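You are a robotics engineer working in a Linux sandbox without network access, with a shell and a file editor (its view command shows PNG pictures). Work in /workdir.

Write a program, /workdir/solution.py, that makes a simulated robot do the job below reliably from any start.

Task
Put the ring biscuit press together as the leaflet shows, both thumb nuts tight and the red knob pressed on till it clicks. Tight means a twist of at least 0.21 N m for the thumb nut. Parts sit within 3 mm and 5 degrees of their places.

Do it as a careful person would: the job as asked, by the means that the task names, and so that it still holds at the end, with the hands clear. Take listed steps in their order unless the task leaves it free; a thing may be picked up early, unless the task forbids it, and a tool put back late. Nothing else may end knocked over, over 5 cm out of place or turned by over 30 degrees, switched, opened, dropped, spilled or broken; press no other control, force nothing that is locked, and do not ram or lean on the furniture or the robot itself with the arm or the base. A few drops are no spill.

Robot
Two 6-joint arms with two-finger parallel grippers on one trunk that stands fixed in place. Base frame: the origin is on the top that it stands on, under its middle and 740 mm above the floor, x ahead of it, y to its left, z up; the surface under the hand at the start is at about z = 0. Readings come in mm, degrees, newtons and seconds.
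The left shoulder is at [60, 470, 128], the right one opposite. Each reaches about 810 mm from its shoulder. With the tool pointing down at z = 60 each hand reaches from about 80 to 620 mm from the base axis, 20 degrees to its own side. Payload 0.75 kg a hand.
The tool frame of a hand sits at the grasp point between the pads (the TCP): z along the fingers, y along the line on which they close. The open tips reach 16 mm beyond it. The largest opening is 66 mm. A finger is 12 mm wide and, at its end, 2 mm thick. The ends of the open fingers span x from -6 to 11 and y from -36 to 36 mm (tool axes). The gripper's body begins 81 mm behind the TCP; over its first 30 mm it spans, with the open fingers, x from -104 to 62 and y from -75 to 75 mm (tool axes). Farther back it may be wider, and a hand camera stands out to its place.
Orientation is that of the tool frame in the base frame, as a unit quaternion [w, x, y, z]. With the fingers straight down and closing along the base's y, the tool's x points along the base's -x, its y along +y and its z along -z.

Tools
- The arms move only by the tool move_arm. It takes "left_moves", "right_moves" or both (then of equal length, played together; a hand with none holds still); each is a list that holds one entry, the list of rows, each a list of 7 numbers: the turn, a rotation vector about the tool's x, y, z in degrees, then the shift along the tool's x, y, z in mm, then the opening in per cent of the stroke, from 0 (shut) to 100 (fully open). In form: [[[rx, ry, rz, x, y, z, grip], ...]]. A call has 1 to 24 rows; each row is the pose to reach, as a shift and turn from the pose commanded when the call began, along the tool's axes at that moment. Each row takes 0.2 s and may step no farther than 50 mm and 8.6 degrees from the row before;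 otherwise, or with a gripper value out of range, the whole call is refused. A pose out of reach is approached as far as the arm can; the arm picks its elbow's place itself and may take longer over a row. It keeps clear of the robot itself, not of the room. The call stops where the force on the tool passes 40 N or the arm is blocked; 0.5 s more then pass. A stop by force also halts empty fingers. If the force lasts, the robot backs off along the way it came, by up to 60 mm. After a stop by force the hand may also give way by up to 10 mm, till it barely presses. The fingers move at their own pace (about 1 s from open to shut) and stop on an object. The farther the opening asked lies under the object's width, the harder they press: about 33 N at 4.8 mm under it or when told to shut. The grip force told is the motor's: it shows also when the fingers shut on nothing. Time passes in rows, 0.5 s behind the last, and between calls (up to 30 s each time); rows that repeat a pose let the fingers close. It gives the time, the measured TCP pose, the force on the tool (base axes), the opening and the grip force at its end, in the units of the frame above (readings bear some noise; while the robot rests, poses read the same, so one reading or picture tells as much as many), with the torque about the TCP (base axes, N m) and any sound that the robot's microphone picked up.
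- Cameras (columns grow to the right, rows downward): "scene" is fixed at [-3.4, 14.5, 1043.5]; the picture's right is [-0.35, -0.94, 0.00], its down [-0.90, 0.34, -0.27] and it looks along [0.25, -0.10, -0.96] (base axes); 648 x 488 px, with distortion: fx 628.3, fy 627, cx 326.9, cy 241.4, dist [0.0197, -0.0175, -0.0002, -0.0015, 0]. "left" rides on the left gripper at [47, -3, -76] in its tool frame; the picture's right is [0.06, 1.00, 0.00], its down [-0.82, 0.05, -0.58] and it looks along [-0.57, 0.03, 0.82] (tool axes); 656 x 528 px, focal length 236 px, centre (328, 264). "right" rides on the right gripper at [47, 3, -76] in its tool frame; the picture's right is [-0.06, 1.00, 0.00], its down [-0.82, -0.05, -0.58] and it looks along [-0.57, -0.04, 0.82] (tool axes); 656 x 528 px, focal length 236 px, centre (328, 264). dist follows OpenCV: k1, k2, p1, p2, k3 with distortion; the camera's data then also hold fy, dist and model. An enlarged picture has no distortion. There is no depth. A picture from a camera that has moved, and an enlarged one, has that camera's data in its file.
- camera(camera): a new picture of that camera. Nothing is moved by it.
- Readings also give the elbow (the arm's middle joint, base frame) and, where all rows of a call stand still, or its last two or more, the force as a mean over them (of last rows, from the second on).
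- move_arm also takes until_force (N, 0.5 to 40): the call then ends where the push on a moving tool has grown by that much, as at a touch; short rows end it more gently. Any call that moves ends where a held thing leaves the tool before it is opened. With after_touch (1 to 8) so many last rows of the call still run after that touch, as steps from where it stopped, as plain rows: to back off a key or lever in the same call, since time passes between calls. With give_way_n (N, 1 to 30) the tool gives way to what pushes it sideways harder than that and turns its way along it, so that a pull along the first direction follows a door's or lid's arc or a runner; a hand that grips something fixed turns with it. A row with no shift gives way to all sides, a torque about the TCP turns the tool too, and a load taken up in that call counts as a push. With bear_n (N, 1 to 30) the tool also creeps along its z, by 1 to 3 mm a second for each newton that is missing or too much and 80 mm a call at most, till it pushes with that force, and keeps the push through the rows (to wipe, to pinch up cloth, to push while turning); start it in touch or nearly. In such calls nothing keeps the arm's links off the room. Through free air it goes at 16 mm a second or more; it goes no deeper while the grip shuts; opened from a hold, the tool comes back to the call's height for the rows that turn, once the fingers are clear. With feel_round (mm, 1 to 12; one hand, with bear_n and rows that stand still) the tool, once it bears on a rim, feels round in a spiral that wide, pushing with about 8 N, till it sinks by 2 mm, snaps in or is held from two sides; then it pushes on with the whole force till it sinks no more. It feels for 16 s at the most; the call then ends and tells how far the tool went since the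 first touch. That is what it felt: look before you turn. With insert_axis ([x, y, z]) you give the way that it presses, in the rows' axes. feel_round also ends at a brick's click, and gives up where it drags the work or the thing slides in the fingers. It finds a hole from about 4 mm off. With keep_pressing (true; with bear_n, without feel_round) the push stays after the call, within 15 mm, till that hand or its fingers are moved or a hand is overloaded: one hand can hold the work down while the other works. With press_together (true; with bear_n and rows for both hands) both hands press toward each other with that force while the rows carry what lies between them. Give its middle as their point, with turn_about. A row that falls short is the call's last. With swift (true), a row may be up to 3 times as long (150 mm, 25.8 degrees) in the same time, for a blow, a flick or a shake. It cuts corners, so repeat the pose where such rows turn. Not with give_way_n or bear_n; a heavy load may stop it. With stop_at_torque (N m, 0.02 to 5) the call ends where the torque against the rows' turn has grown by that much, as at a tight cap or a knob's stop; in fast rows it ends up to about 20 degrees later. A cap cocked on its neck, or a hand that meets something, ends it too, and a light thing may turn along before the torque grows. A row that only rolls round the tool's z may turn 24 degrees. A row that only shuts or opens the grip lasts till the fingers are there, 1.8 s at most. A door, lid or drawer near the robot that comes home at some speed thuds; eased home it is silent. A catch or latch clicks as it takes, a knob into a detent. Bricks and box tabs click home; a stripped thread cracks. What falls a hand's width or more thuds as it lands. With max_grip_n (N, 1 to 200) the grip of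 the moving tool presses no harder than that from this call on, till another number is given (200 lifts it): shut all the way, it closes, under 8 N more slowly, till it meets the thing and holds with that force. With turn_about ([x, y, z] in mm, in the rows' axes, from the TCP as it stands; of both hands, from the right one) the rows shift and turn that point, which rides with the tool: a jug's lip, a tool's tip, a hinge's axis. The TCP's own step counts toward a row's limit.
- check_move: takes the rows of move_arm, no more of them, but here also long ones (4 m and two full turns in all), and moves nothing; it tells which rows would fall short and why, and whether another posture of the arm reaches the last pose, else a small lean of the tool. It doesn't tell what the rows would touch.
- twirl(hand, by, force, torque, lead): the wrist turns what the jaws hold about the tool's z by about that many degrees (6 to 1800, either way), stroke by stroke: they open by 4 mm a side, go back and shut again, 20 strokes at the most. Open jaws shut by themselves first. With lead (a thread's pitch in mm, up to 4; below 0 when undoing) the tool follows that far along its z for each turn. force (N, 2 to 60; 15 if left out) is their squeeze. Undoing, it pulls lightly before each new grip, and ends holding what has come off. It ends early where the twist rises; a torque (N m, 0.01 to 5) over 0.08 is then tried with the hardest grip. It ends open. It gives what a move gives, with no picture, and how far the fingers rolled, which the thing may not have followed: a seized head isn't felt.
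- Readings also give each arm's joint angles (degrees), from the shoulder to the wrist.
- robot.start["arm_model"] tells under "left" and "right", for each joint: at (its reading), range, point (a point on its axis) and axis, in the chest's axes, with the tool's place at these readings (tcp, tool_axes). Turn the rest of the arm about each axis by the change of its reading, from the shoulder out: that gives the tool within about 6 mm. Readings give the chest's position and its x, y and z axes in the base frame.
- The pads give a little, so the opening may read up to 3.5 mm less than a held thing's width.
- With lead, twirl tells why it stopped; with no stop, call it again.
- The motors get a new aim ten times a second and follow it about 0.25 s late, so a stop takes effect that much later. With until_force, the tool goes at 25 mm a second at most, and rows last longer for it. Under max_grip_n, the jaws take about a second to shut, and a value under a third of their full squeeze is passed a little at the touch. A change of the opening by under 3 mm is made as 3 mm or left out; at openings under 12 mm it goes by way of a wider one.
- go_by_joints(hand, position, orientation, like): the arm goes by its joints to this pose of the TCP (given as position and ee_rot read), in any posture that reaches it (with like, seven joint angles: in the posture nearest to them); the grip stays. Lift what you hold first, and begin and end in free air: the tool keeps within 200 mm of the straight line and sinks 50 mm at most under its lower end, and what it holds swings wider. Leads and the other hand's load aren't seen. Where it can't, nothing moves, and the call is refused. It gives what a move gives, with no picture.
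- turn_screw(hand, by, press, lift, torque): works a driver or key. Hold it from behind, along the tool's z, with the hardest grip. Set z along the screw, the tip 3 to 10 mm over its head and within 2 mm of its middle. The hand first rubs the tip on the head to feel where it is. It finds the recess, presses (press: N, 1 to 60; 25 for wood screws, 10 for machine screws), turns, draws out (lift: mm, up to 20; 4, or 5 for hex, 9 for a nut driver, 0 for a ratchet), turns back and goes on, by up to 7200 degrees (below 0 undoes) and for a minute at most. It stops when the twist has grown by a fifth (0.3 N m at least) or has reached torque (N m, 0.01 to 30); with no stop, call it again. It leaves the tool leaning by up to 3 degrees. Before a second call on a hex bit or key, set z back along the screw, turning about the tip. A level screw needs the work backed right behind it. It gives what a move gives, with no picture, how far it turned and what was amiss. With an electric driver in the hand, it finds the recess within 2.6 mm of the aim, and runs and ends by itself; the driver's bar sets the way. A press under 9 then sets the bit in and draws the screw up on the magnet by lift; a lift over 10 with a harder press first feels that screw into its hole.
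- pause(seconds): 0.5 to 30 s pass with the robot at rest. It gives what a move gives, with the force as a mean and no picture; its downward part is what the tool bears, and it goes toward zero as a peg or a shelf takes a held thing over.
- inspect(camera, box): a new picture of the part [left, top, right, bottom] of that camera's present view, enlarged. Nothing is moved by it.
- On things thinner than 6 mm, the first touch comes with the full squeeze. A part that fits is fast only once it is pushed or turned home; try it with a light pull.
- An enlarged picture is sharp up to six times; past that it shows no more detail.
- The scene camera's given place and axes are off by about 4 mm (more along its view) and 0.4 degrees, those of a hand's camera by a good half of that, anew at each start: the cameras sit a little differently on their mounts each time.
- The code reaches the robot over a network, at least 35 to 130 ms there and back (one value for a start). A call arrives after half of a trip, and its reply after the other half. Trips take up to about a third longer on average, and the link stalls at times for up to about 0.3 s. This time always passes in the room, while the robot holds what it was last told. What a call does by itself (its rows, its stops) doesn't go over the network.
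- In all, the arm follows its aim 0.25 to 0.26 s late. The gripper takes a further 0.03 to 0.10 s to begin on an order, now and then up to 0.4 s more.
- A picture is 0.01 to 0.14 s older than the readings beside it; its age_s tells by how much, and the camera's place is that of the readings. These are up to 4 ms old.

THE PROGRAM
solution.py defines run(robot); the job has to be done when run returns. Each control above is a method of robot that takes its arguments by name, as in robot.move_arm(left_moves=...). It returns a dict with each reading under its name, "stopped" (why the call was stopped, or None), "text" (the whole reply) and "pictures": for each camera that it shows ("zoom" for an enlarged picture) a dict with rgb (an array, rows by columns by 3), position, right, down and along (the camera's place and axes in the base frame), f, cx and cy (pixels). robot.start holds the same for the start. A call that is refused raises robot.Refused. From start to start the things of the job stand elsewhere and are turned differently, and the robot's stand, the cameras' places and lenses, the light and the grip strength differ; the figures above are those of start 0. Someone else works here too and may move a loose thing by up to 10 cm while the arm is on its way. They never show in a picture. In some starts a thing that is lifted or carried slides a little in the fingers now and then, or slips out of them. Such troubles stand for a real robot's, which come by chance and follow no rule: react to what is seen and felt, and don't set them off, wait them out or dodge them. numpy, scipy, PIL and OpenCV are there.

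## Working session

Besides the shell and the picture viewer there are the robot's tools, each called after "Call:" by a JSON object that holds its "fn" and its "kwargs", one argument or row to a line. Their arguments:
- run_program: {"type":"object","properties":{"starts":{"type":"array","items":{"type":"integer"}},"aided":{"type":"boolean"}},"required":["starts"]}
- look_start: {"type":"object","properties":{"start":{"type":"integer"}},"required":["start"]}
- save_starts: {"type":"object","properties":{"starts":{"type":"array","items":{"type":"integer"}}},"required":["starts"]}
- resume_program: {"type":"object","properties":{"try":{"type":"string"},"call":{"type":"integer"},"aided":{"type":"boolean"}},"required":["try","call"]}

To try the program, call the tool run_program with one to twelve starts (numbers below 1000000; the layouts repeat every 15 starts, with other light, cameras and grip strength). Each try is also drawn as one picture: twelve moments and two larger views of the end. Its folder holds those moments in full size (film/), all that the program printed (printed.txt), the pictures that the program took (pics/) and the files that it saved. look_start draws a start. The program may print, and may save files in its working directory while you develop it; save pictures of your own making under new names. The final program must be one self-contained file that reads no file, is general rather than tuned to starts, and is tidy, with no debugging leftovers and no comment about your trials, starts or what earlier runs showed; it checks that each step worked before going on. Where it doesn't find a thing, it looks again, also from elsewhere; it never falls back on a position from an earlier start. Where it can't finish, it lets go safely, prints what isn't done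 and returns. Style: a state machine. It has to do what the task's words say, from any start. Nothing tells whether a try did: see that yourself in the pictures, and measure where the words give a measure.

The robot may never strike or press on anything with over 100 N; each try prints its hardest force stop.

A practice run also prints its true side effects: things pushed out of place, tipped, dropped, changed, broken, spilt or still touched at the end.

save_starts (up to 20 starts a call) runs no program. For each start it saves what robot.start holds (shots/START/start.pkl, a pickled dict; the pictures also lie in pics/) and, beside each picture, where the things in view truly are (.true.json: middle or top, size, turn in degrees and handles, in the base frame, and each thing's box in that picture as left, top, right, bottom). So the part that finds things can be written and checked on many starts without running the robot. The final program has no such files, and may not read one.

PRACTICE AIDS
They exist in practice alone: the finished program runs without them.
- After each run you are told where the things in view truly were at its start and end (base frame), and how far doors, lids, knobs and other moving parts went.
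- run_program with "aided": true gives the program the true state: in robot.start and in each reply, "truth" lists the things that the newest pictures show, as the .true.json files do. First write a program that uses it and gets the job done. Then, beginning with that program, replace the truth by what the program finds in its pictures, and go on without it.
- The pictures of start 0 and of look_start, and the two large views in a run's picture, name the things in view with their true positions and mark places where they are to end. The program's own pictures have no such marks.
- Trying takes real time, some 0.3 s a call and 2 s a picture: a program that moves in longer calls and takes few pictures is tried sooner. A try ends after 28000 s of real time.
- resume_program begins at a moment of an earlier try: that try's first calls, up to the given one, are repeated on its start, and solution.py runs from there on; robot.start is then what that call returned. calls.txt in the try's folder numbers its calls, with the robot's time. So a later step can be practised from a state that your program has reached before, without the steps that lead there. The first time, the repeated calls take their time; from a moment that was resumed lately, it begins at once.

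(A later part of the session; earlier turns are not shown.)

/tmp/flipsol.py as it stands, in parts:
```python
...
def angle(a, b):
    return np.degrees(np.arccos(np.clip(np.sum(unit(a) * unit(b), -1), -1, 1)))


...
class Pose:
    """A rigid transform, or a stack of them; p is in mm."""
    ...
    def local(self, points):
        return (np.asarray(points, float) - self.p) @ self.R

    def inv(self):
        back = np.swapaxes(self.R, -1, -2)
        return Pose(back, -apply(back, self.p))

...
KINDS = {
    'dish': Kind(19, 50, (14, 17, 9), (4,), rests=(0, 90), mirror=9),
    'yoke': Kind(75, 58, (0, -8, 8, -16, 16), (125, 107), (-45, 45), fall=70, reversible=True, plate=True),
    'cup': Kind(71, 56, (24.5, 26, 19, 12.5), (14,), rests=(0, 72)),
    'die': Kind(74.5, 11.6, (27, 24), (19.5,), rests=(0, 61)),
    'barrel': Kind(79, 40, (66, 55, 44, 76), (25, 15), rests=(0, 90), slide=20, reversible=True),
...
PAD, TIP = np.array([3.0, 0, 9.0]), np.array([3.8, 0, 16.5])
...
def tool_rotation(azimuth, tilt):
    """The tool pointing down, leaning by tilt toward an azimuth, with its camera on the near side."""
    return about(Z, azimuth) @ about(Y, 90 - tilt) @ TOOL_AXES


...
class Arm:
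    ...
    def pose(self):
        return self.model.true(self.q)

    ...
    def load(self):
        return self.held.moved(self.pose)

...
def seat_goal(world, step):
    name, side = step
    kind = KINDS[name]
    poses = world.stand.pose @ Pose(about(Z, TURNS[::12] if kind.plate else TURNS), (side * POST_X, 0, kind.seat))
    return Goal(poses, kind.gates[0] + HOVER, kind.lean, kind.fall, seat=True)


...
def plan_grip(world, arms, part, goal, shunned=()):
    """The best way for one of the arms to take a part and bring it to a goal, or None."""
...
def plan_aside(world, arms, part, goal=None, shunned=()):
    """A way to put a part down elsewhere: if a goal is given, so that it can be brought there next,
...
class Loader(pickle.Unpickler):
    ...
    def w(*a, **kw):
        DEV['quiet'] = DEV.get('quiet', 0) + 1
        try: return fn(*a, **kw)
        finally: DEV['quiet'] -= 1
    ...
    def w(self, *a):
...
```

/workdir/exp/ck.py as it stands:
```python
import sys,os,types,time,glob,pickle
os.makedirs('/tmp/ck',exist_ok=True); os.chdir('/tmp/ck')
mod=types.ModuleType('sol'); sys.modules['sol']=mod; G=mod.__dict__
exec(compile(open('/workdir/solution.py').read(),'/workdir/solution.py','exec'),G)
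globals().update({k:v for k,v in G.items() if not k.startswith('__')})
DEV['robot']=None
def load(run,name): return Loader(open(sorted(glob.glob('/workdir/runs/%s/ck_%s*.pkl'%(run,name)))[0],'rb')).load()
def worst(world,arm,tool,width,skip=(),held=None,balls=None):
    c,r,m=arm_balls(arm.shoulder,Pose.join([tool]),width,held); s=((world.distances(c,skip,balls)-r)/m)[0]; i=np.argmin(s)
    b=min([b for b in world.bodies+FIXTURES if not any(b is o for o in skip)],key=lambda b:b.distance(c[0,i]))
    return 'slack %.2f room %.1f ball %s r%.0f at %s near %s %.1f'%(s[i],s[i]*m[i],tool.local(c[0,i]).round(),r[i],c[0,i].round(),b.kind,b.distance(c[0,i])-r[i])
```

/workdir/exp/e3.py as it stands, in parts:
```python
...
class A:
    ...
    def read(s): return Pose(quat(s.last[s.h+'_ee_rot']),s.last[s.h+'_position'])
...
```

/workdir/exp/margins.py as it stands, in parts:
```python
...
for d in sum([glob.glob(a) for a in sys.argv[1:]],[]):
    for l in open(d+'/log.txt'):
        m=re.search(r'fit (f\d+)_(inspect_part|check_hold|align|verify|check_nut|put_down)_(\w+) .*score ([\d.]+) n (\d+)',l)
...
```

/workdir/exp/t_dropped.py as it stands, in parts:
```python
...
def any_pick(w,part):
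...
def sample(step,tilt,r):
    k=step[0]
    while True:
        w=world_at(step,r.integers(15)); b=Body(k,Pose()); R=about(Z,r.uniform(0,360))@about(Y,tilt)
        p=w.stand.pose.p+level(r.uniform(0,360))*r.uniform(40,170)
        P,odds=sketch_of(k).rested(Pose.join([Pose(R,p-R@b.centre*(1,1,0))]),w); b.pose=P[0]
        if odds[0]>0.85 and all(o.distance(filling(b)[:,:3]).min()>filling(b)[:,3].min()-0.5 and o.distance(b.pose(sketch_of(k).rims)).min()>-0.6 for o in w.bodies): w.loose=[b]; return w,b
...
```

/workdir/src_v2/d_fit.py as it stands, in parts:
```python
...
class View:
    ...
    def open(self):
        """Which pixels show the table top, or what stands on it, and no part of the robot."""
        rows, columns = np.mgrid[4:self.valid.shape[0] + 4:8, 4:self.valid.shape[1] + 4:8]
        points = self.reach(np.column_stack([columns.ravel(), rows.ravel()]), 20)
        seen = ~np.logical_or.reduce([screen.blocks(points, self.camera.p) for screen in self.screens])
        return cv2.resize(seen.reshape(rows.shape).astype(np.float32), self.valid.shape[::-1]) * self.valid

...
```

```bash
cd /workdir && export OMP_NUM_THREADS=1 OPENBLAS_NUM_THREADS=1 && cat > exp/t_die3.py <<'E'
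import sys
src=open('/workdir/exp/t_dropped.py').read().split("if __name__")[0]
exec(src)
def holds_new(shorts):
  def holds_of(name):
    kind = KINDS[name]
    for lean in np.arange(-172.5, 180, 7.5):
        R = tool_rotation(0, lean)
        for rank, place in enumerate(kind.holds):
                for short in shorts if 50 < abs(lean) < 130 else (0,):
                    cost = 0.4 * rank + ((abs(lean) - 33) / 45) ** 2 + short / 4
                    yield Pose(R, Z * place - R @ (PAD + Z * short)), lean, cost
  return holds_of
r=np.random.default_rng(0)
S=[sample(('die',0),119,r) for i in range(24)]
for holds,shorts in (((27,24),(0,3)),((27,24,21),(0,3)),((27,24,21,18),(0,3)),((27,24,21),(0,3,4.5))):
    KINDS['die'].holds=holds; holds_of=G['holds_of']=holds_new(shorts)
    bad=[tuple(np.abs(w.stand.pose.local(b.middle)).astype(int).tolist()) for w,b in S if not any_pick(w,b)]
    print(holds,shorts,len(bad),'of',len(S),bad,flush=True)
E
ls /tmp/nut1000.pkl && time python exp/t_die3.py
```

```text
/tmp/nut1000.pkl
(27, 24) (0, 3) 6 of 24 [(32, 39, 30), (51, 29, 30), (43, 31, 30), (10, 69, 12), (29, 82, 12), (48, 33, 30)]
(27, 24, 21) (0, 3) 6 of 24 [(32, 39, 30), (51, 29, 30), (43, 31, 30), (10, 69, 12), (29, 82, 12), (48, 33, 30)]
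(27, 24, 21, 18) (0, 3) 6 of 24 [(32, 39, 30), (51, 29, 30), (43, 31, 30), (10, 69, 12), (29, 82, 12), (48, 33, 30)]
(27, 24, 21) (0, 3, 4.5) 6 of 24 [(32, 39, 30), (51, 29, 30), (43, 31, 30), (10, 69, 12), (29, 82, 12), (48, 33, 30)]
real	0m17.086s
user	0m16.212s
sys	0m0.868s
```

```bash
cd /workdir && export OMP_NUM_THREADS=1 OPENBLAS_NUM_THREADS=1 && cat > exp/t_die4.py <<'E'
src=open('/workdir/exp/t_dropped.py').read().split("if __name__")[0]
exec(src)
def show(g):
    if not g: return None
    h=g.in_hand.inv()
    return '%s cost %.1f pad %s lean %.0f seat %s tilt %.0f at %s'%(g.arm.side,g.cost,h(PAD).round(),angle(h.axis,-Z),g.goal.seat,angle(g.target.axis,Z),g.target.p.round())
j=Loader(open('/workdir/runs/034_start141/ck_207_choose.pkl','rb')).load(); w=j.world; arms=j.rig.arms
part=[b for b in w.loose if b.kind=='die'][0]
KINDS['die'].holds=(27,24,21)
goal=seat_goal(w,('die',0))
t=time.time(); print('141',show(plan_grip(w,arms,part,goal)),show(plan_aside(w,arms,part,goal)),time.time()-t,flush=True)
r=np.random.default_rng(1)
S=[sample(('die',0),119,r) for i in range(10)]
for w,b in S:
    if not any_pick(w,b): print('none',np.abs(w.stand.pose.local(b.middle)).astype(int)); continue
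    goal=seat_goal(w,('die',0)); t=time.time()
    print(np.abs(w.stand.pose.local(b.middle)).astype(int),show(plan_grip(w,arms,b,goal)),'|',show(plan_aside(w,arms,b,goal)),'%.0fs'%(time.time()-t),flush=True)
E
time python exp/t_die4.py
```

```text
141 None right cost 8.7 pad [-3.  0. 20.] lean 105 seat False tilt 61 at [146. -47.  17.] 43.22298812866211
[ 70 129  12] None | left cost 3.5 pad [ 3.  0. 24.] lean 97 seat False tilt 61 at [138. 112.  17.] 27s
[137  10  12] None | left cost 2.9 pad [-3.  0. 24.] lean 83 seat False tilt 61 at [ 93. 123.  17.] 25s
[ 9 99 12] None | left cost 5.0 pad [-3.  0. 23.] lean 112 seat False tilt 61 at [ 97. -89.  17.] 38s
[ 51 141  12] None | right cost 4.2 pad [-3.  0. 23.] lean 105 seat False tilt 61 at [174. -19.  17.] 30s
none [61 86 12]
[  3 123  12] None | left cost 3.4 pad [ 3.  0. 24.] lean 97 seat False tilt 61 at [448. 323.  17.] 27s
[154  58  20] None | right cost 3.3 pad [ 3.  0. 24.] lean 97 seat False tilt 61 at [ 491. -212.   17.] 25s
[82 94 12] None | right cost 3.0 pad [ 3.  0. 21.] lean 83 seat False tilt 61 at [ 493. -247.   17.] 20s
none [44 42 30]
[119  50  12] None | left cost 3.5 pad [ 3.  0. 24.] lean 97 seat False tilt 61 at [ 97. 129.  17.] 30s
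real	4m28.182s
user	4m27.809s
sys	0m0.313s
```

```bash
cd /workdir && grep -n "rests" src/*.py; cat src/d_search.py | sed -n 1,130p
```

```text
src/c_parts.py:39:    rests: tilts at which it may be put down. fall: how far it may drop down the posts by itself.
src/c_parts.py:43:    def __init__(self, seat, width, holds, gates, lean=(0, 100), rests=(0,), fall=0.0, slide=0.0, mirror=None,
src/c_parts.py:46:        self.rests, self.fall, self.slide, self.mirror = rests, fall, slide, mirror
src/c_parts.py:51:    'dish': Kind(19, 50, (14, 17, 9), (4,), rests=(0, 90), mirror=9),
src/c_parts.py:53:    'cup': Kind(71, 56, (24.5, 26, 19, 12.5), (14,), rests=(0, 72)),
src/c_parts.py:54:    'die': Kind(74.5, 11.6, (27, 24), (19.5,), rests=(0, 61)),
src/c_parts.py:55:    'barrel': Kind(79, 40, (66, 55, 44, 76), (25, 15), rests=(0, 90), slide=20, reversible=True),
src/c_parts.py:56:    'plunger': Kind(104.5, 10, (85, 100, 75), (62.5,), rests=(0, 96), slide=20),
src/c_parts.py:57:    'sleeve': Kind(85, 18, (68, 55, 43), (115, 97), rests=(0, 90), slide=20, reversible=True),
src/c_parts.py:59:    'nut': Kind(189, 27.6, (12, 14, 10, 6), (11,), (0, 70), rests=(0, 90), mirror=10.4),
src/c_parts.py:60:    'knob': Kind(222, 42, (21, 19), (10.5,), (0, 120), rests=(0, 95)),
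src/g_arm.py:17:    """One arm, moved by where the hand truly is. Each joint rests off its command by a sag and, against the way
src/h_plan.py:244:    for tilt in KINDS[part.kind].rests:
src/x_job.py:638:        """The part cannot be brought anywhere: lower it gently right where it is, and let go when it rests."""
# ---------------------------------------------------------------- finding things

PAINTS = {'stand': 'green', 'leaflet': 'print', 'board': 'blue', 'knob': 'red', 'cup': 'brass', 'yoke': 'white',
          'bridge': 'green', 'dish': 'white', 'plunger': 'white', 'sleeve': 'black', 'die': 'black', 'nut': 'brass',
          'barrel': 'steel'}
PAINTED_UP_TO = {'stand': 19, 'plunger': 15}
TABLE_LOW, TABLE_HIGH = np.array([-10, -600]), np.array([760, 640])


def evenly(rows, count):
    return rows[np.linspace(0, len(rows) - 1, count).astype(int)]


def on_table(points):
    return np.all((points[:, :2] > TABLE_LOW) & (points[:, :2] < TABLE_HIGH), 1)


def mean_at(paint, u, v):
    return cv2.remap(paint, u, v, cv2.INTER_NEAREST, borderValue=0.2).mean(1)


class Sketch:
    """The points by which a thing is known: within its coloured part, on its edges and just outside its outline.
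    The barrel mirrors what is round it, so it is known by its bright rim."""

    def __init__(self, kind):
        self.kind, self.body = kind, Body(kind, Pose())
        self.turned = kind in KINDS and not KINDS[kind].plate
        shape, self.top = self.body.shape, PAINTED_UP_TO.get(kind, np.inf)
        points = np.random.default_rng(0).uniform(shape.low, shape.high, (20000, 3))
        points = points[shape.distance(points) < -0.6]
        self.weight, self.inner = points.mean(0), points[points[:, 2] < self.top][:28]
        if kind == 'barrel':
            self.inner[:20] = 19.1 * level(np.arange(20) * 18) + 87.5 * Z
        rims = np.vstack([shape.edges(eye, self.body.radius / 4)[0] for eye in 900 * unit([[1, 1, 1], [-1, -1, -1]])])
        self.rims = rims[np.unique(np.argmax(rims @ unit(np.random.default_rng(0).normal(size=(120, 3))).T, 0))]
        if kind in KINDS and KINDS[kind].plate:
            self.rims = box(np.linspace(shape.low[0], shape.high[0], 11), *zip(shape.low[1:], shape.high[1:]))

    @lru_cache(None)
    def seen_from(self, polar, azimuth):
        """Edge points, points a step along the edge from them and points outside; and the edges' length in radii."""
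        shape = self.body.shape
        eye = self.body.centre + about(Z, azimuth) @ about(Y, polar) @ Z * max(400, 3 * self.body.radius)
        points, tangents, outs = shape.edges(eye, self.body.radius / 20)
        shown = np.flatnonzero(~shape.blocks(points + 0.25 * outs, eye - points))
        outer = (points + outs * (3 + self.body.radius / 25))[points[:, 2] <= self.top]
        outer = outer[~shape.blocks(np.tile(eye, (len(outer), 1)), 2 * (outer - eye))]
        chosen = evenly(shown, 64)
        return np.vstack([points[chosen], (points + 0.3 * tangents)[chosen], evenly(outer, 24)]), len(shown) / 20

    def marks(self, view, poses):
        """Columns and rows of those points for each pose, and the edges' lengths."""
        eyes = poses.inv()(view.camera.p) - self.body.centre
        azimuths, step = heading(eyes), 6 if self.turned else 15
        if self.turned:
            poses, azimuths = poses @ Pose(about(Z, azimuths)), 0 * azimuths
        keys = angle(eyes, Z) // step * 1000 + (azimuths + 7.5) % 360 // 15
        u, v = np.zeros((2, len(poses), 152), np.float32)
        lengths = np.zeros(len(poses))
        for key in np.unique(keys):
            group = keys == key
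            points, lengths[group] = self.seen_from((key // 1000 + 0.5) * step, key % 1000 * 15)
            u[group], v[group] = view.cast(poses[group], points)
        return u, v, lengths

    def likeness(self, view, paint, poses, blur):
        """How well each pose fits a picture, with blur mm of leeway at the edges."""
        u, v, lengths = self.marks(view, poses)
        bins = bins_of(v[:, :64] - v[:, 64:128], u[:, 64:128] - u[:, :64])
        edges = view.response(u[:, :64], v[:, :64], bins, blur / view.scale(np.median(poses.p, 0))).mean(1)
        colour = mean_at(paint, *view.cast(poses, self.inner)) - 0.7 * mean_at(paint, u[:, 128:], v[:, 128:])
        return (edges - 0.15) * (lengths / 10) ** 0.3 + colour * 0.5

    def rotations(self, random, count):
        """Ways in which the thing may stand or lie. The leaflet faces the robot."""
        tilts, span = np.zeros(count), 50 if self.kind == 'leaflet' else 180
        if self.turned:
            tilts = random.choice([0, 180, 90], count, p=[0.7, 0.1, 0.2])
            tilts = np.where(random.random(count) < 0.5, tilts, random.uniform(0, 125, count))
        elif self.kind in KINDS:
            tilts = random.uniform(0, 35, count) * (random.random(count) < 0.2)
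        roll = random.choice([0, 0, 0, 90], count) * (self.kind == 'bridge')
        return about(Z, random.uniform(-span, span, count)) @ about(Y, tilts) @ about(X, roll)

    def sown(self, random, eye, sights, count):
        """Random poses on the table, each with a coloured point on one of some lines of sight."""
        sights, R = sights[random.integers(len(sights), size=count)], self.rotations(random, count)
        marks = apply(R, self.inner[random.integers(len(self.inner), size=count)])
        heights = marks[:, 2] - (R[:, 2] @ self.rims.T).min(1) + 4
        return Pose(R, eye + sights * ((heights - eye[2]) / sights[:, 2])[:, None] - marks)

    def rested(self, poses, world):
        """The poses raised or lowered till the thing lies on what is under it, and how likely it is to stay so.
        The dish is too squat to stay on its side."""
        rims = (poses.R.reshape(-1, 3) @ self.rims.T).reshape(len(poses), 3, -1) + poses.p[..., None]
        gaps = rims[:, 2] - (world.ground(rims[:, 0], rims[:, 1]) if self.kind in KINDS else 0)
        lowest = gaps.min(1, keepdims=True)
        touching = gaps < lowest + 2 + self.body.radius / 25
        for leaflet in [body for body in world.others if body.kind == 'leaflet']:
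            near = leaflet.distance(poses.p) < 2 * self.body.radius
            touching[near] |= np.abs(leaflet.distance(rims[near].swapaxes(1, 2) - lowest[near, None] * Z)) < 9
        levers = rims[:, :2] - poses(self.weight)[:, :2, None]
        overhang = np.max([np.where(touching, way[0] * levers[:, 0] + way[1] * levers[:, 1], 99).min(1)
                           for way in level(TURNS[::3])], 0)
        upright = np.abs(poses.axis[:, 2]) if self.kind in ('barrel', 'sleeve') else poses.axis[:, 2]
        odds = 0.55 + 0.35 * ramp(overhang, 16, 1) + 0.1 * ramp(upright, 0.97, 0.995)
        return poses.shifted(-lowest * Z), odds * np.where((np.abs(upright) < 0.85) & (self.kind == 'dish'), 0.75, 1)


sketch_of = lru_cache(None)(Sketch)


class Find:
    """A thing as fitted in a picture. quality tells how well it fits there; gain also counts how much it explains,
    and how likely it is to lie so. A part that is up on the press is seen against the press, and may lie any way.
    A plunger whose head is hidden is judged by its rod."""

    def __init__(self, view, body, world, fit):
        body, fit = right_way_up(view, body.moved(fit.motion), world, fit)
        self.body, self.view, sketch, poses = body, view, sketch_of(body.kind), Pose.join([body.pose])
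        seen = sketch.inner[~view.hidden(body.pose(sketch.inner), world.bodies)]
        self.quality = self.gain = 0.0
        if fit.count and (len(seen) > 4 or body.kind == 'plunger'):
            rested, odds = sketch.rested(poses, world)
            aloft = body.kind in KINDS and body.pose.p[2] > rested.p[0, 2] + 15 and world.on_stand(body)
            paint = view.paint(PAINTS[body.kind], world.loose if aloft else world.bodies)
            u, v, lengths = sketch.marks(view, poses)
            shown = ramp(fit.count * max(5 * view.scale(body.middle), 0.5) / (lengths[0] * body.radius), 0, 0.7)
            inside = mean_at(paint, *view.cast(poses, seen))[0] if len(seen) > 4 else 0.5
```

```bash
cd /workdir && sed -i "s/'die': Kind(74.5, 11.6, (27, 24), (19.5,), rests=(0, 61)),/'die': Kind(74.5, 11.6, (27, 24, 21), (19.5,), rests=(0, 45, 60)),/" src/c_parts.py && grep -n "'die': Kind" src/c_parts.py; for d in runs/029* runs/030* runs/033* runs/034*; do if [ -f $d/log.txt ]; then grep -H -E "TROUBLE|INJECTED" $d/log.txt | sed 's/runs\///; s/\/log.txt//' ; else grep -H Trouble $d/printed.txt; fi; done | cut -c1-170
```

```text
54:    'die': Kind(74.5, 11.6, (27, 24, 21), (19.5,), rests=(0, 45, 60)),
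runs/029_start76/printed.txt:Trouble at the yoke: the left arm: stopped in row 19 (left hand): the held thing left the tool; the commanded pose is now the measured one
runs/030_start100/printed.txt:Trouble at the cup: the right arm: stopped in row 17 (right hand): the held thing left the tool; the commanded pose is now the measured one
runs/030_start100/printed.txt:Trouble at the nut: the nut did not come up
runs/030_start90/printed.txt:Trouble at the plunger: the fingers did not close on the plunger
runs/030_start93/printed.txt:Trouble at the yoke: no way to take it
runs/030_start93/printed.txt:Trouble at the yoke: no way to take it
runs/030_start93/printed.txt:Trouble at the yoke: no way to take it
runs/030_start93/printed.txt:Trouble at the yoke: no way to take it
runs/030_start93/printed.txt:Trouble at the yoke: it is not found, or not to be had
runs/030_start93/printed.txt:Trouble at the yoke: it is not found, or not to be had
runs/030_start93/printed.txt:Trouble at the yoke: it is not found, or not to be had
runs/030_start95/printed.txt:Trouble at the dish: the dish is not where it seemed to be
runs/030_start96/printed.txt:Trouble at the die: the die is not where it seemed to be
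runs/030_start98/printed.txt:Trouble at the barrel: the barrel did not come up
runs/030_start98/printed.txt:Trouble at the nut: the left arm: stopped in row 6 (left hand): the held thing left the tool; the commanded pose is now the measured one
runs/030_start99/printed.txt:Trouble at the yoke: no way to take it
runs/030_start99/printed.txt:Trouble at the yoke: no way to take it
runs/030_start99/printed.txt:Trouble at the yoke: no way to take it
runs/030_start99/printed.txt:Trouble at the yoke: it is not found, or not to be had
runs/030_start99/printed.txt:Trouble at the yoke: it is not found, or not to be had
runs/030_start99/printed.txt:Trouble at the yoke: it is not found, or not to be had
runs/030_start99/printed.txt:Trouble at the yoke: it is not found, or not to be had
033_start107:[273 471s 1417] TROUBLE inspect_part the bridge is not where it seemed to be
034_start130:[118 220s 594] INJECTED DROP die [267. -29. 146.] tilt 9
034_start130:[120 222s 597] TROUBLE carry let go on purpose
034_start130:[242 427s 1060] INJECTED DROP sleeve [387. 289. 142.] tilt 1
034_start130:[244 429s 1062] TROUBLE carry let go on purpose
034_start130:[356 590s 1402] INJECTED DROP bridge [308. 277. 143.] tilt 0
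034_start130:[358 592s 1404] TROUBLE carry let go on purpose
034_start130:[426 696s 1628] INJECTED DROP nut [273. 234. 181.] tilt 1
034_start130:[428 698s 1631] TROUBLE carry let go on purpose
034_start130:[636 1150s 2560] INJECTED DROP knob [411. -33. 144.] tilt 0
034_start130:[638 1153s 2563] TROUBLE carry let go on purpose
034_start131:[117 213s 643] INJECTED DROP die [ 232. -182.  108.] tilt 15
034_start131:[119 216s 646] TROUBLE carry let go on purpose
034_start131:[177 304s 854] INJECTED DROP barrel [ 361. -114.  147.] tilt 0
034_start131:[179 306s 857] TROUBLE carry let go on purpose
034_start131:[349 590s 1508] TROUBLE lift the bridge did not come up
034_start132:[381 655s 1618] INJECTED DROP nut [190. 155. 209.] tilt 7
034_start132:[383 658s 1621] TROUBLE carry let go on purpose
034_start132:[514 910s 2154] TROUBLE spin the hand lost its hold on it: None
034_start132:[576 1035s 2397] INJECTED DROP knob [314. -51. 256.] tilt 3
034_start132:[578 1037s 2400] TROUBLE carry let go on purpose
034_start133:[77 157s 554] TROUBLE carry the left arm: stopped in row 24 (left hand): the held thing left the tool; the commanded pose is now the measured one
034_start133:[151 290s 836] INJECTED DROP cup [303.  -6. 113.] tilt 13
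034_start133:[153 293s 839] TROUBLE carry let go on purpose
034_start133:[274 507s 1367] INJECTED DROP plunger [415. -64. 222.] tilt 1
034_start133:[276 510s 1371] TROUBLE carry let go on purpose
034_start134:[82 141s 614] INJECTED FLIP from tilt 1 True
034_start134:[98 189s 733] INJECTED FLIP from tilt 72 True
034_start134:[115 240s 808] INJECTED FLIP done
034_start134:[382 680s 1793] INJECTED DROP nut [343. 176. 118.] tilt 1
034_start134:[384 682s 1797] TROUBLE carry let go on purpose
034_start135:[31 61s 360] TROUBLE carry the right arm: stopped in row 6 (right hand): the held thing left the tool; the commanded pose is now the measured one
034_start135:[119 210s 676] INJECTED DROP cup [ 259. -105.   97.] tilt 27
034_start135:[121 213s 680] TROUBLE carry let go on purpose
034_start135:[169 316s 1026] TROUBLE lift the cup did not come up
034_start135:[249 433s 1276] TROUBLE lift the barrel did not come up
034_start135:[676 1210s 2910] INJECTED DROP knob [ 428. -161.  216.] tilt 1
034_start135:[678 1213s 2914] TROUBLE carry let go on purpose
034_start136:[29 62s 395] INJECTED DROP dish [ 162. -197.   71.] tilt 1
034_start136:[31 64s 399] TROUBLE carry let go on purpose
034_start136:[110 190s 734] INJECTED FLIP from tilt 0 True
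034_start136:[127 256s 989] INJECTED FLIP from tilt 1 True
034_start136:[142 304s 1113] INJECTED FLIP from tilt 1 True
034_start136:[158 360s 1211] INJECTED FLIP from tilt 72 True
034_start136:[161 381s 1249] INJECTED FLIP from tilt 69 True
034_start136:[178 432s 1319] INJECTED FLIP done
034_start136:[225 539s 1561] TROUBLE lift the cup did not come up
034_start136:[275 616s 1720] INJECTED DROP die [ 278. -308.  138.] tilt 30
034_start136:[277 618s 1722] TROUBLE carry let go on purpose
034_start136:[333 701s 1905] INJECTED DROP barrel [ 347. -230.  129.] tilt 1
034_start136:[335 704s 1908] TROUBLE carry let go on purpose
034_start137:[81 145s 545] INJECTED FLIP from tilt 1 True
034_start137:[96 194s 667] INJECTED FLIP from tilt 72 True
034_start137:[100 230s 771] INJECTED FLIP from tilt 70 True
034_start137:[116 282s 846] INJECTED FLIP done
034_start137:[145 355s 1128] TROUBLE carry the right arm: stopped in row 15 (right hand): the held thing left the tool; the commanded pose is now the measured one
034_start137:[212 503s 1468] INJECTED DROP die [ 280. -212.  190.] tilt 17
034_start137:[214 506s 1471] TROUBLE carry let go on purpose
034_start137:[267 584s 1628] TROUBLE lift the barrel did not come up
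034_start137:[350 717s 1919] INJECTED DROP sleeve [279. 202. 113.] tilt 68
034_start137:[352 720s 1923] TROUBLE carry let go on purpose
034_start137:[493 926s 2333] INJECTED DROP nut [370.  18. 212.] tilt 2
034_start137:[495 929s 2337] TROUBLE carry let go on purpose
034_start137:[631 1204s 2829] TROUBLE lift the nut did not come up
034_start138:[27 66s 397] INJECTED DROP dish [ 175. -121.   71.] tilt 38
034_start138:[29 69s 401] TROUBLE carry let go on purpose
034_start138:[212 377s 1049] INJECTED DROP sleeve [266. 146. 212.] tilt 3
034_start138:[214 379s 1052] TROUBLE carry let go on purpose
034_start138:[418 740s 1783] TROUBLE carry the left arm: stopped in row 5 (left hand): the held thing left the tool; the commanded pose is now the measured one
034_start138:[529 941s 2193] INJECTED DROP knob [ 368. -124.   90.] tilt 76
034_start138:[531 944s 2197] TROUBLE carry let go on purpose
034_start139:[106 218s 666] INJECTED DROP cup [ 184. -290.  159.] tilt 1
034_start139:[108 220s 668] TROUBLE carry let go on purpose
034_start139:[161 318s 906] INJECTED DROP die [ 278. -284.  142.] tilt 36
034_start139:[163 320s 909] TROUBLE carry let go on purpose
034_start140:[80 147s 543] INJECTED FLIP from tilt 0 True
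034_start140:[96 197s 649] INJECTED FLIP from tilt 72 True
034_start140:[113 251s 729] INJECTED FLIP done
034_start140:[410 771s 1869] INJECTED DROP nut [348. 212.  91.] tilt 1
034_start140:[412 774s 1872] TROUBLE carry let go on purpose
034_start141:[74 136s 547] INJECTED FLIP from tilt 2 True
034_start141:[90 187s 666] INJECTED FLIP from tilt 72 True
034_start141:[95 214s 751] INJECTED FLIP from tilt 72 True
034_start141:[111 265s 834] INJECTED FLIP done
034_start141:[186 420s 1241] INJECTED DROP die [279.  -4. 191.] tilt 14
034_start141:[188 422s 1244] TROUBLE carry let go on purpose
034_start141:[227 522s 1571] TROUBLE inspect_part the die is not where it seemed to be
034_start141:[268 597s 1790] TROUBLE inspect_part the die is not where it seemed to be
034_start141:[290 623s 1876] TROUBLE inspect_part the die is not where it seemed to be
034_start141:[411 798s 2242] TROUBLE choose it is not found, or not to be had
034_start141:[532 966s 2553] TROUBLE choose it is not found, or not to be had
034_start141:[653 1141s 2875] TROUBLE choose it is not found, or not to be had
```

```bash
cd /workdir && cat src/g_arm.py src/i_rig.py; cat exp/drop.py
```

```text
# ---------------------------------------------------------------- driving an arm

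class Trouble(Exception):
    """A step did not go as planned."""


def quaternion_matrix(q):
    return Rotation.from_quat([q[1], q[2], q[3], q[0]]).as_matrix()


def camera_pose(picture):
    u, _, v = np.linalg.svd(np.array([picture['right'], picture['down'], picture['along']]).T)
    return Pose(u @ v, picture['position'])


class Arm:
    """One arm, moved by where the hand truly is. Each joint rests off its command by a sag and, against the way
    that it came, by its friction; both are learnt from the readings and added to the commands."""
    PLAY = np.array([0.12, 0.72, 0.5, 0.15, 0.3, 0.1])

    def __init__(self, rig, side, start):
        self.rig, self.side, self.shoulder = rig, side, SHOULDERS[side]
        self.model = ArmModel(self.shoulder)
        self.note(start)
        self.sent, self.opening, self.held = self.read, OPEN, None
        self.mount = self.told_mount = self.read.inv() @ camera_pose(start['pictures'][side])
        self.pictures = 1
        self.lag = np.stack([np.zeros(6), self.PLAY], 1)
        self.lag_doubt = np.array([np.diag([0.4 ** 2, (0.3 * play) ** 2]) for play in self.PLAY])

    def note(self, reply):
        side, self.reply = self.side, reply
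        self.read = Pose(quaternion_matrix(reply[side + '_ee_rot']), reply[side + '_position'])
        self.q, self.width = joints_for(self.shoulder, self.read), reply[side + '_grip_width']
        self.force, self.torque = np.array(reply[side + '_force']), np.array(reply[side + '_ft_torque'])

    def note_camera(self, camera):
        """The arm creeps at rest, so its newest reading is the place of its camera."""
        self.pictures += 1
        self.told_mount = self.told_mount.toward(self.read.inv() @ camera, 1 / self.pictures)
        self.q = joints_for(self.shoulder, camera @ self.told_mount.inv())

    @property
    def pose(self):
        return self.model.true(self.q)

    @property
    def load(self):
        return self.held.moved(self.pose)

    @property
    def holding(self):
        return self.held is not None and self.spans(self.held.kind)

    def spans(self, kind):
        """Whether the fingers are as far apart as a part is wide."""
        return -4.5 < self.width - KINDS[kind].width < 2.5

    def send(self, commands, opening=None, **options):
        """Play commanded poses; tells why they stopped, if they did."""
        self.opening = self.opening if opening is None else opening
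        before = Pose.join([self.sent, commands])[:-1]
        shifts, turns = before.gap(commands)
        counts = np.maximum(shifts / 49, turns / 8.4) // (3 if options.get('swift') else 1) + 1
        commands = Pose.join([before[i].toward(commands[i], np.arange(1, count + 1) / count)
                              for i, count in enumerate(counts)])
        for first in range(0, len(commands), 24):
            part = commands[first:first + 24]
            steps, grips = self.sent.inv() @ part, np.full(len(part), min(self.opening / OPEN, 1) * 100)
            rows = np.column_stack([rotvec(steps.R), steps.p, grips]).tolist()
            reply = self.rig.call('move_arm', **{self.side + '_moves': [rows]}, **options)
            self.sent = part[-1]
            if reply['stopped']:
                self.sent = self.read
                return reply['stopped']
            if 'out of reach' in reply['text']:
                return self.give_up_aim()
        return None

    def give_up_aim(self):
        """Make the pose that the arm has got to the commanded one."""
        side, reply, self.sent = self.side, self.reply, self.read
        with suppress(Trouble):
            self.rig.call('go_by_joints', hand=side, position=reply[side + '_position'],
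                          orientation=reply[side + '_ee_rot'], like=reply[side + '_joint angles'])
        return 'it fell short of its aim'

    def commands(self, q):
        """The commands that take the joints through the readings q, and the ways that they go at the end."""
        padded = np.vstack([self.q, self.q, q, q[-1]])
        ways = np.clip((padded[3:] - padded[:-3]) / 0.1, -1, 1)
        return chain(self.shoulder, q + self.lag[:, 0] + self.lag[:, 1] * ways)[0], ways[-1]

    def follow(self, rows, free=True, hold=1, opening=None, **options):
        """Go through true poses, one to a row. Only a move in free air teaches the joints' lag."""
        q, before = self.model.joints(rows), self.q
        commands, ways = self.commands(q)
        stopped = self.send(Pose.join([commands] + [commands[-1]] * hold), opening, **options)
        if free and not stopped:
            if norm(self.pose.p - rows.p[-1]) > 30:
                return self.give_up_aim()
            self.learn_lag(ways, norm(self.q - before))
        return stopped

    def learn_lag(self, ways, travel):
        behind = joints_for(self.shoulder, self.sent) - self.q
        self.lag_doubt[:, 0, 0] += 0.1 ** 2 + min(0.01 * travel, 0.3) ** 2
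        for j in np.flatnonzero(np.abs(ways) > 0.9):
            slope = np.array([1, ways[j]])
            gain = self.lag_doubt[j] @ slope / (slope @ self.lag_doubt[j] @ slope + 0.1 ** 2)
            self.lag[j] += gain * np.clip(behind[j] - slope @ self.lag[j], -1, 1)
            self.lag_doubt[j] -= np.outer(gain, slope @ self.lag_doubt[j])

    def travel(self, path, pace=32.0, **options):
        """Follow a finely stepped path at up to pace mm to the row, easing in and out."""
        shifts, turns = path[:-1].gap(path[1:])
        joints = np.abs(np.diff(joints_for(self.shoulder, path), axis=0)).max(1)
        effort = np.cumsum([0, *np.maximum.reduce([shifts / pace, turns / 6, joints / 8])])
        count = int(effort[-1]) + 1
        speeds = np.ones(count) if count < 4 else np.array([0.5, *np.ones(count - 1), 0.6, 0.25])
        places = np.interp(np.cumsum(speeds) / speeds.sum() * effort[-1], effort, np.arange(len(path)))
        rows = [path[i].toward(path[i + 1], place - i) for place in places for i in [min(int(place), len(path) - 2)]]
        return self.follow(Pose.join(rows), **options)

    def drive(self, path):
        """Travel through free air, where nothing is to stop the arm or to leave its hand."""
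        stopped = self.travel(path)
        if stopped or (self.held and not self.holding):
            raise Trouble('the %s arm: %s' % (self.side, stopped or 'what it held is gone'))

    def line(self, pose, pace=12.0, **options):
        return self.travel(straight(self.pose, pose), pace, **options)

    def settle(self, pose, within=1.0, tries=3):
        for _ in range(tries):
            if norm(self.pose(PAD) - pose(PAD)) < within:
                break
            self.line(pose)

    def grip(self, opening, **options):
        """Open or shut the fingers with the joints at ease."""
        return self.send(self.commands(self.q[None])[0], opening, **options)


def straight(start, end):
    shift, turn = start.gap(end)
    return start.toward(end, np.linspace(0, 1, int(max(shift / 8, turn / 2)) + 2))


# ---------------------------------------------------------------- the robot and its cameras

class Balls:
    """Hides what lies behind a set of balls."""

    def __init__(self, centres, radii):
        self.centres, self.radii = centres, radii

    def blocks(self, points, eye):
        rays, offsets = points - eye, self.centres - eye
        along = unit(rays) @ offsets.T
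        aside = np.sum(offsets ** 2, 1) - along ** 2
        return np.any((aside < self.radii ** 2) & (along > 0) & (along < norm(rays)[:, None]), 1)


def plain_view(picture, camera):
    return View(picture['rgb'], camera, picture['f'], (picture['cx'] - 0.5, picture['cy'] - 0.5))


def pieced(tiles):
    """One view from several enlarged parts of a camera's picture."""
    if len(tiles) == 1:
        return tiles[0]
    f, sizes = tiles[0].f, [np.array(tile.valid.shape[::-1]) for tile in tiles]
    centre = np.max([tile.centre * f / tile.f for tile in tiles], 0)
    ends = [(size - tile.centre) * f / tile.f + centre for tile, size in zip(tiles, sizes)]
    size = tuple(np.max(ends, 0).astype(int))
    rgb, valid = np.zeros(size[::-1] + (3,), np.uint8), np.zeros(size[::-1], np.uint8)
    for tile in tiles:
        warp = np.column_stack([np.eye(2) * f / tile.f, centre - tile.centre * f / tile.f])
        cv2.warpAffine(tile.rgb, warp, size, rgb, cv2.INTER_CUBIC, cv2.BORDER_TRANSPARENT)
        cv2.warpAffine(tile.valid, warp, size, valid, cv2.INTER_NEAREST, cv2.BORDER_TRANSPARENT)
    return View(rgb, tiles[0].camera, f, centre, valid=valid)


class Rig:
    """Both arms and the three cameras."""

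    def __init__(self, robot):
        self.robot, self.firsts = robot, robot.start['pictures']
        self.arms = [Arm(self, side, robot.start) for side in SHOULDERS]
        self.scene_camera, self.sounds = camera_pose(self.firsts['scene']), ''
        for arm in self.arms:
            self.find_mount(arm)

    def other(self, arm):
        return self.arms[arm is self.arms[0]]

    def call(self, name, **arguments):
        try:
            reply = getattr(self.robot, name)(**arguments)
        except self.robot.Refused as refusal:
            raise Trouble('%s was refused: %s' % (name, refusal))
        if name != 'inspect':
            self.sounds += str(reply.get('heard') or '')
            for arm in self.arms:
                arm.note(reply)
        return reply

    def find_mount(self, arm):
        """Correct the place of a hand's camera by where it sees the fingers."""
        view = plain_view(self.firsts[arm.side], arm.told_mount)
        fingers = [Body('finger', Pose(), finger(side, arm.width)) for side in (1, -1)]
        fits = [locate([view], fingers, (), within(shift, 0.3), PAD) for shift in (3, 5, 7)]
        fit = max(fits, key=lambda fit: fit.worth)
        if fit.score > 0.4:
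            arm.mount = fit.motion.inv() @ arm.told_mount

    def camera(self, arm):
        return arm.pose @ arm.mount if arm else self.scene_camera

    def screens(self, viewer):
        """The parts of the arms that may hide something from a camera."""
        found = [body for body in FIXTURES if body.distance(self.camera(viewer).p) > 60]
        for arm in self.arms:
            own = arm is viewer
            found += [Body('finger', arm.pose, finger(side, arm.width, 1.0 if own else 2.5)) for side in (1, -1)]
            centres, radii, _ = arm_balls(arm.shoulder, Pose.join([arm.pose]), arm.width)
            first = -12 if own else len(finger_balls(0))
            found.append(Balls(np.vstack([centres[0, first:], arm.shoulder]), np.append(radii[first:] + 8, 95)))
        return found

    def snap(self, arm, points=None, margin=0.0, grain=np.inf):
        """A picture from a hand's camera, or from the scene's for no arm, enlarged so that it just shows points.
        It is pieced together from several if one would have more than grain mm to the pixel."""
        name = arm.side if arm else 'scene'
        whole = plain_view(self.firsts[name], self.camera(arm))
        size = np.array(whole.valid.shape[::-1], float)
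        low, high, share = np.zeros(2), size, 1.0
        if points is not None:
            around = (np.reshape(points, (-1, 1, 3)) + margin * np.vstack([np.eye(3), -np.eye(3)])).reshape(-1, 3)
            pixels = np.clip(whole.project(around), 0, size)
            low, high = pixels.min(0), pixels.max(0)
            share = min(((high - low) / size).max(), grain / whole.scale(around.mean(0)))
        span = size * np.clip(share, 1 / 6, 1)
        counts = np.maximum(np.ceil((high - low) / span - 0.1), 1)
        extent = np.minimum(span * (0.98 * counts + 0.02), size)
        first = np.clip((low + high - extent) / 2, 0, size - extent)
        steps = [np.linspace(*ends) for ends in zip(first, first + extent - span, counts.astype(int))]
        tiles = [self.call('inspect', camera=name, box=[float(x) for x in (u, v, u + span[0], v + span[1])])
                 ['pictures']['zoom'] for u in steps[0] for v in steps[1]]
        if arm:
            arm.note_camera(camera_pose(tiles[0]))
        view = pieced([plain_view(tile, self.camera(arm)) for tile in tiles])
        view.screens = self.screens(arm)
        return view

    def overview(self):
        """The table from the scene's camera."""
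        return self.snap(None, box((20, 620), (-540, 520), (0, 60)), grain=0.75)


def corners(body):
    return body.pose(box(*zip(body.shape.low, body.shape.high)))


_drive = Arm.drive
RNG = np.random.default_rng(int(time.time() * 1e6) % 2 ** 31 + os.getpid())
ODDS = dict(dish=.25, yoke=.15, cup=.25, die=.25, barrel=.2, plunger=.2, sleeve=.2, bridge=.2, nut=.4, knob=.4)
TO_DROP = {k for k, p in ODDS.items() if RNG.random() < p}
def drive(self, path):
    if self.held and DEV['state'] == 'carry' and self.held.kind in TO_DROP:
        TO_DROP.remove(self.held.kind)
        self.travel(path[:max(int(len(path) * RNG.uniform(0.05, 0.8)), 2)])
        log('INJECTED DROP', describe(self.load))
        self.grip(min(self.width + 8, OPEN)); self.grip(0)
        raise Trouble('let go on purpose')
    return _drive(self, path)
Arm.drive = drive
23:30 run 029 (12 starts at once, final build): 76,77,78,87 ok; 7 "simulator could not run", 83 cut off in first survey (cause unknown; peak RSS was 419 MB each). Cut memory to 312 MB (in_bands, int16 tone); src_v2 = before that. exp/t_mem.py, exp/monitor.sh
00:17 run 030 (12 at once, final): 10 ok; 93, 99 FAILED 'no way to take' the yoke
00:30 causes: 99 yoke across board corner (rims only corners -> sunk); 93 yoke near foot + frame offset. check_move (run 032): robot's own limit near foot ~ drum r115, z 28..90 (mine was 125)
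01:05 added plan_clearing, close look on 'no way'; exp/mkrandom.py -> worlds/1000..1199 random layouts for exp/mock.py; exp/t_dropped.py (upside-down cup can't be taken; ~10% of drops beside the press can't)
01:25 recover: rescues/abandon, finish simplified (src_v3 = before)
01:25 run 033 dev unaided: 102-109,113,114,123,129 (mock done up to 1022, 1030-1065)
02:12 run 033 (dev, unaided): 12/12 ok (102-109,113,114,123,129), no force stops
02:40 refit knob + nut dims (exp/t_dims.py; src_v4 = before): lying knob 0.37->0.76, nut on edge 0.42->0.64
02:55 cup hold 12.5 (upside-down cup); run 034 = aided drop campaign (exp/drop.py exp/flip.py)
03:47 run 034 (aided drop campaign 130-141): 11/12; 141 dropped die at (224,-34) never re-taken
```

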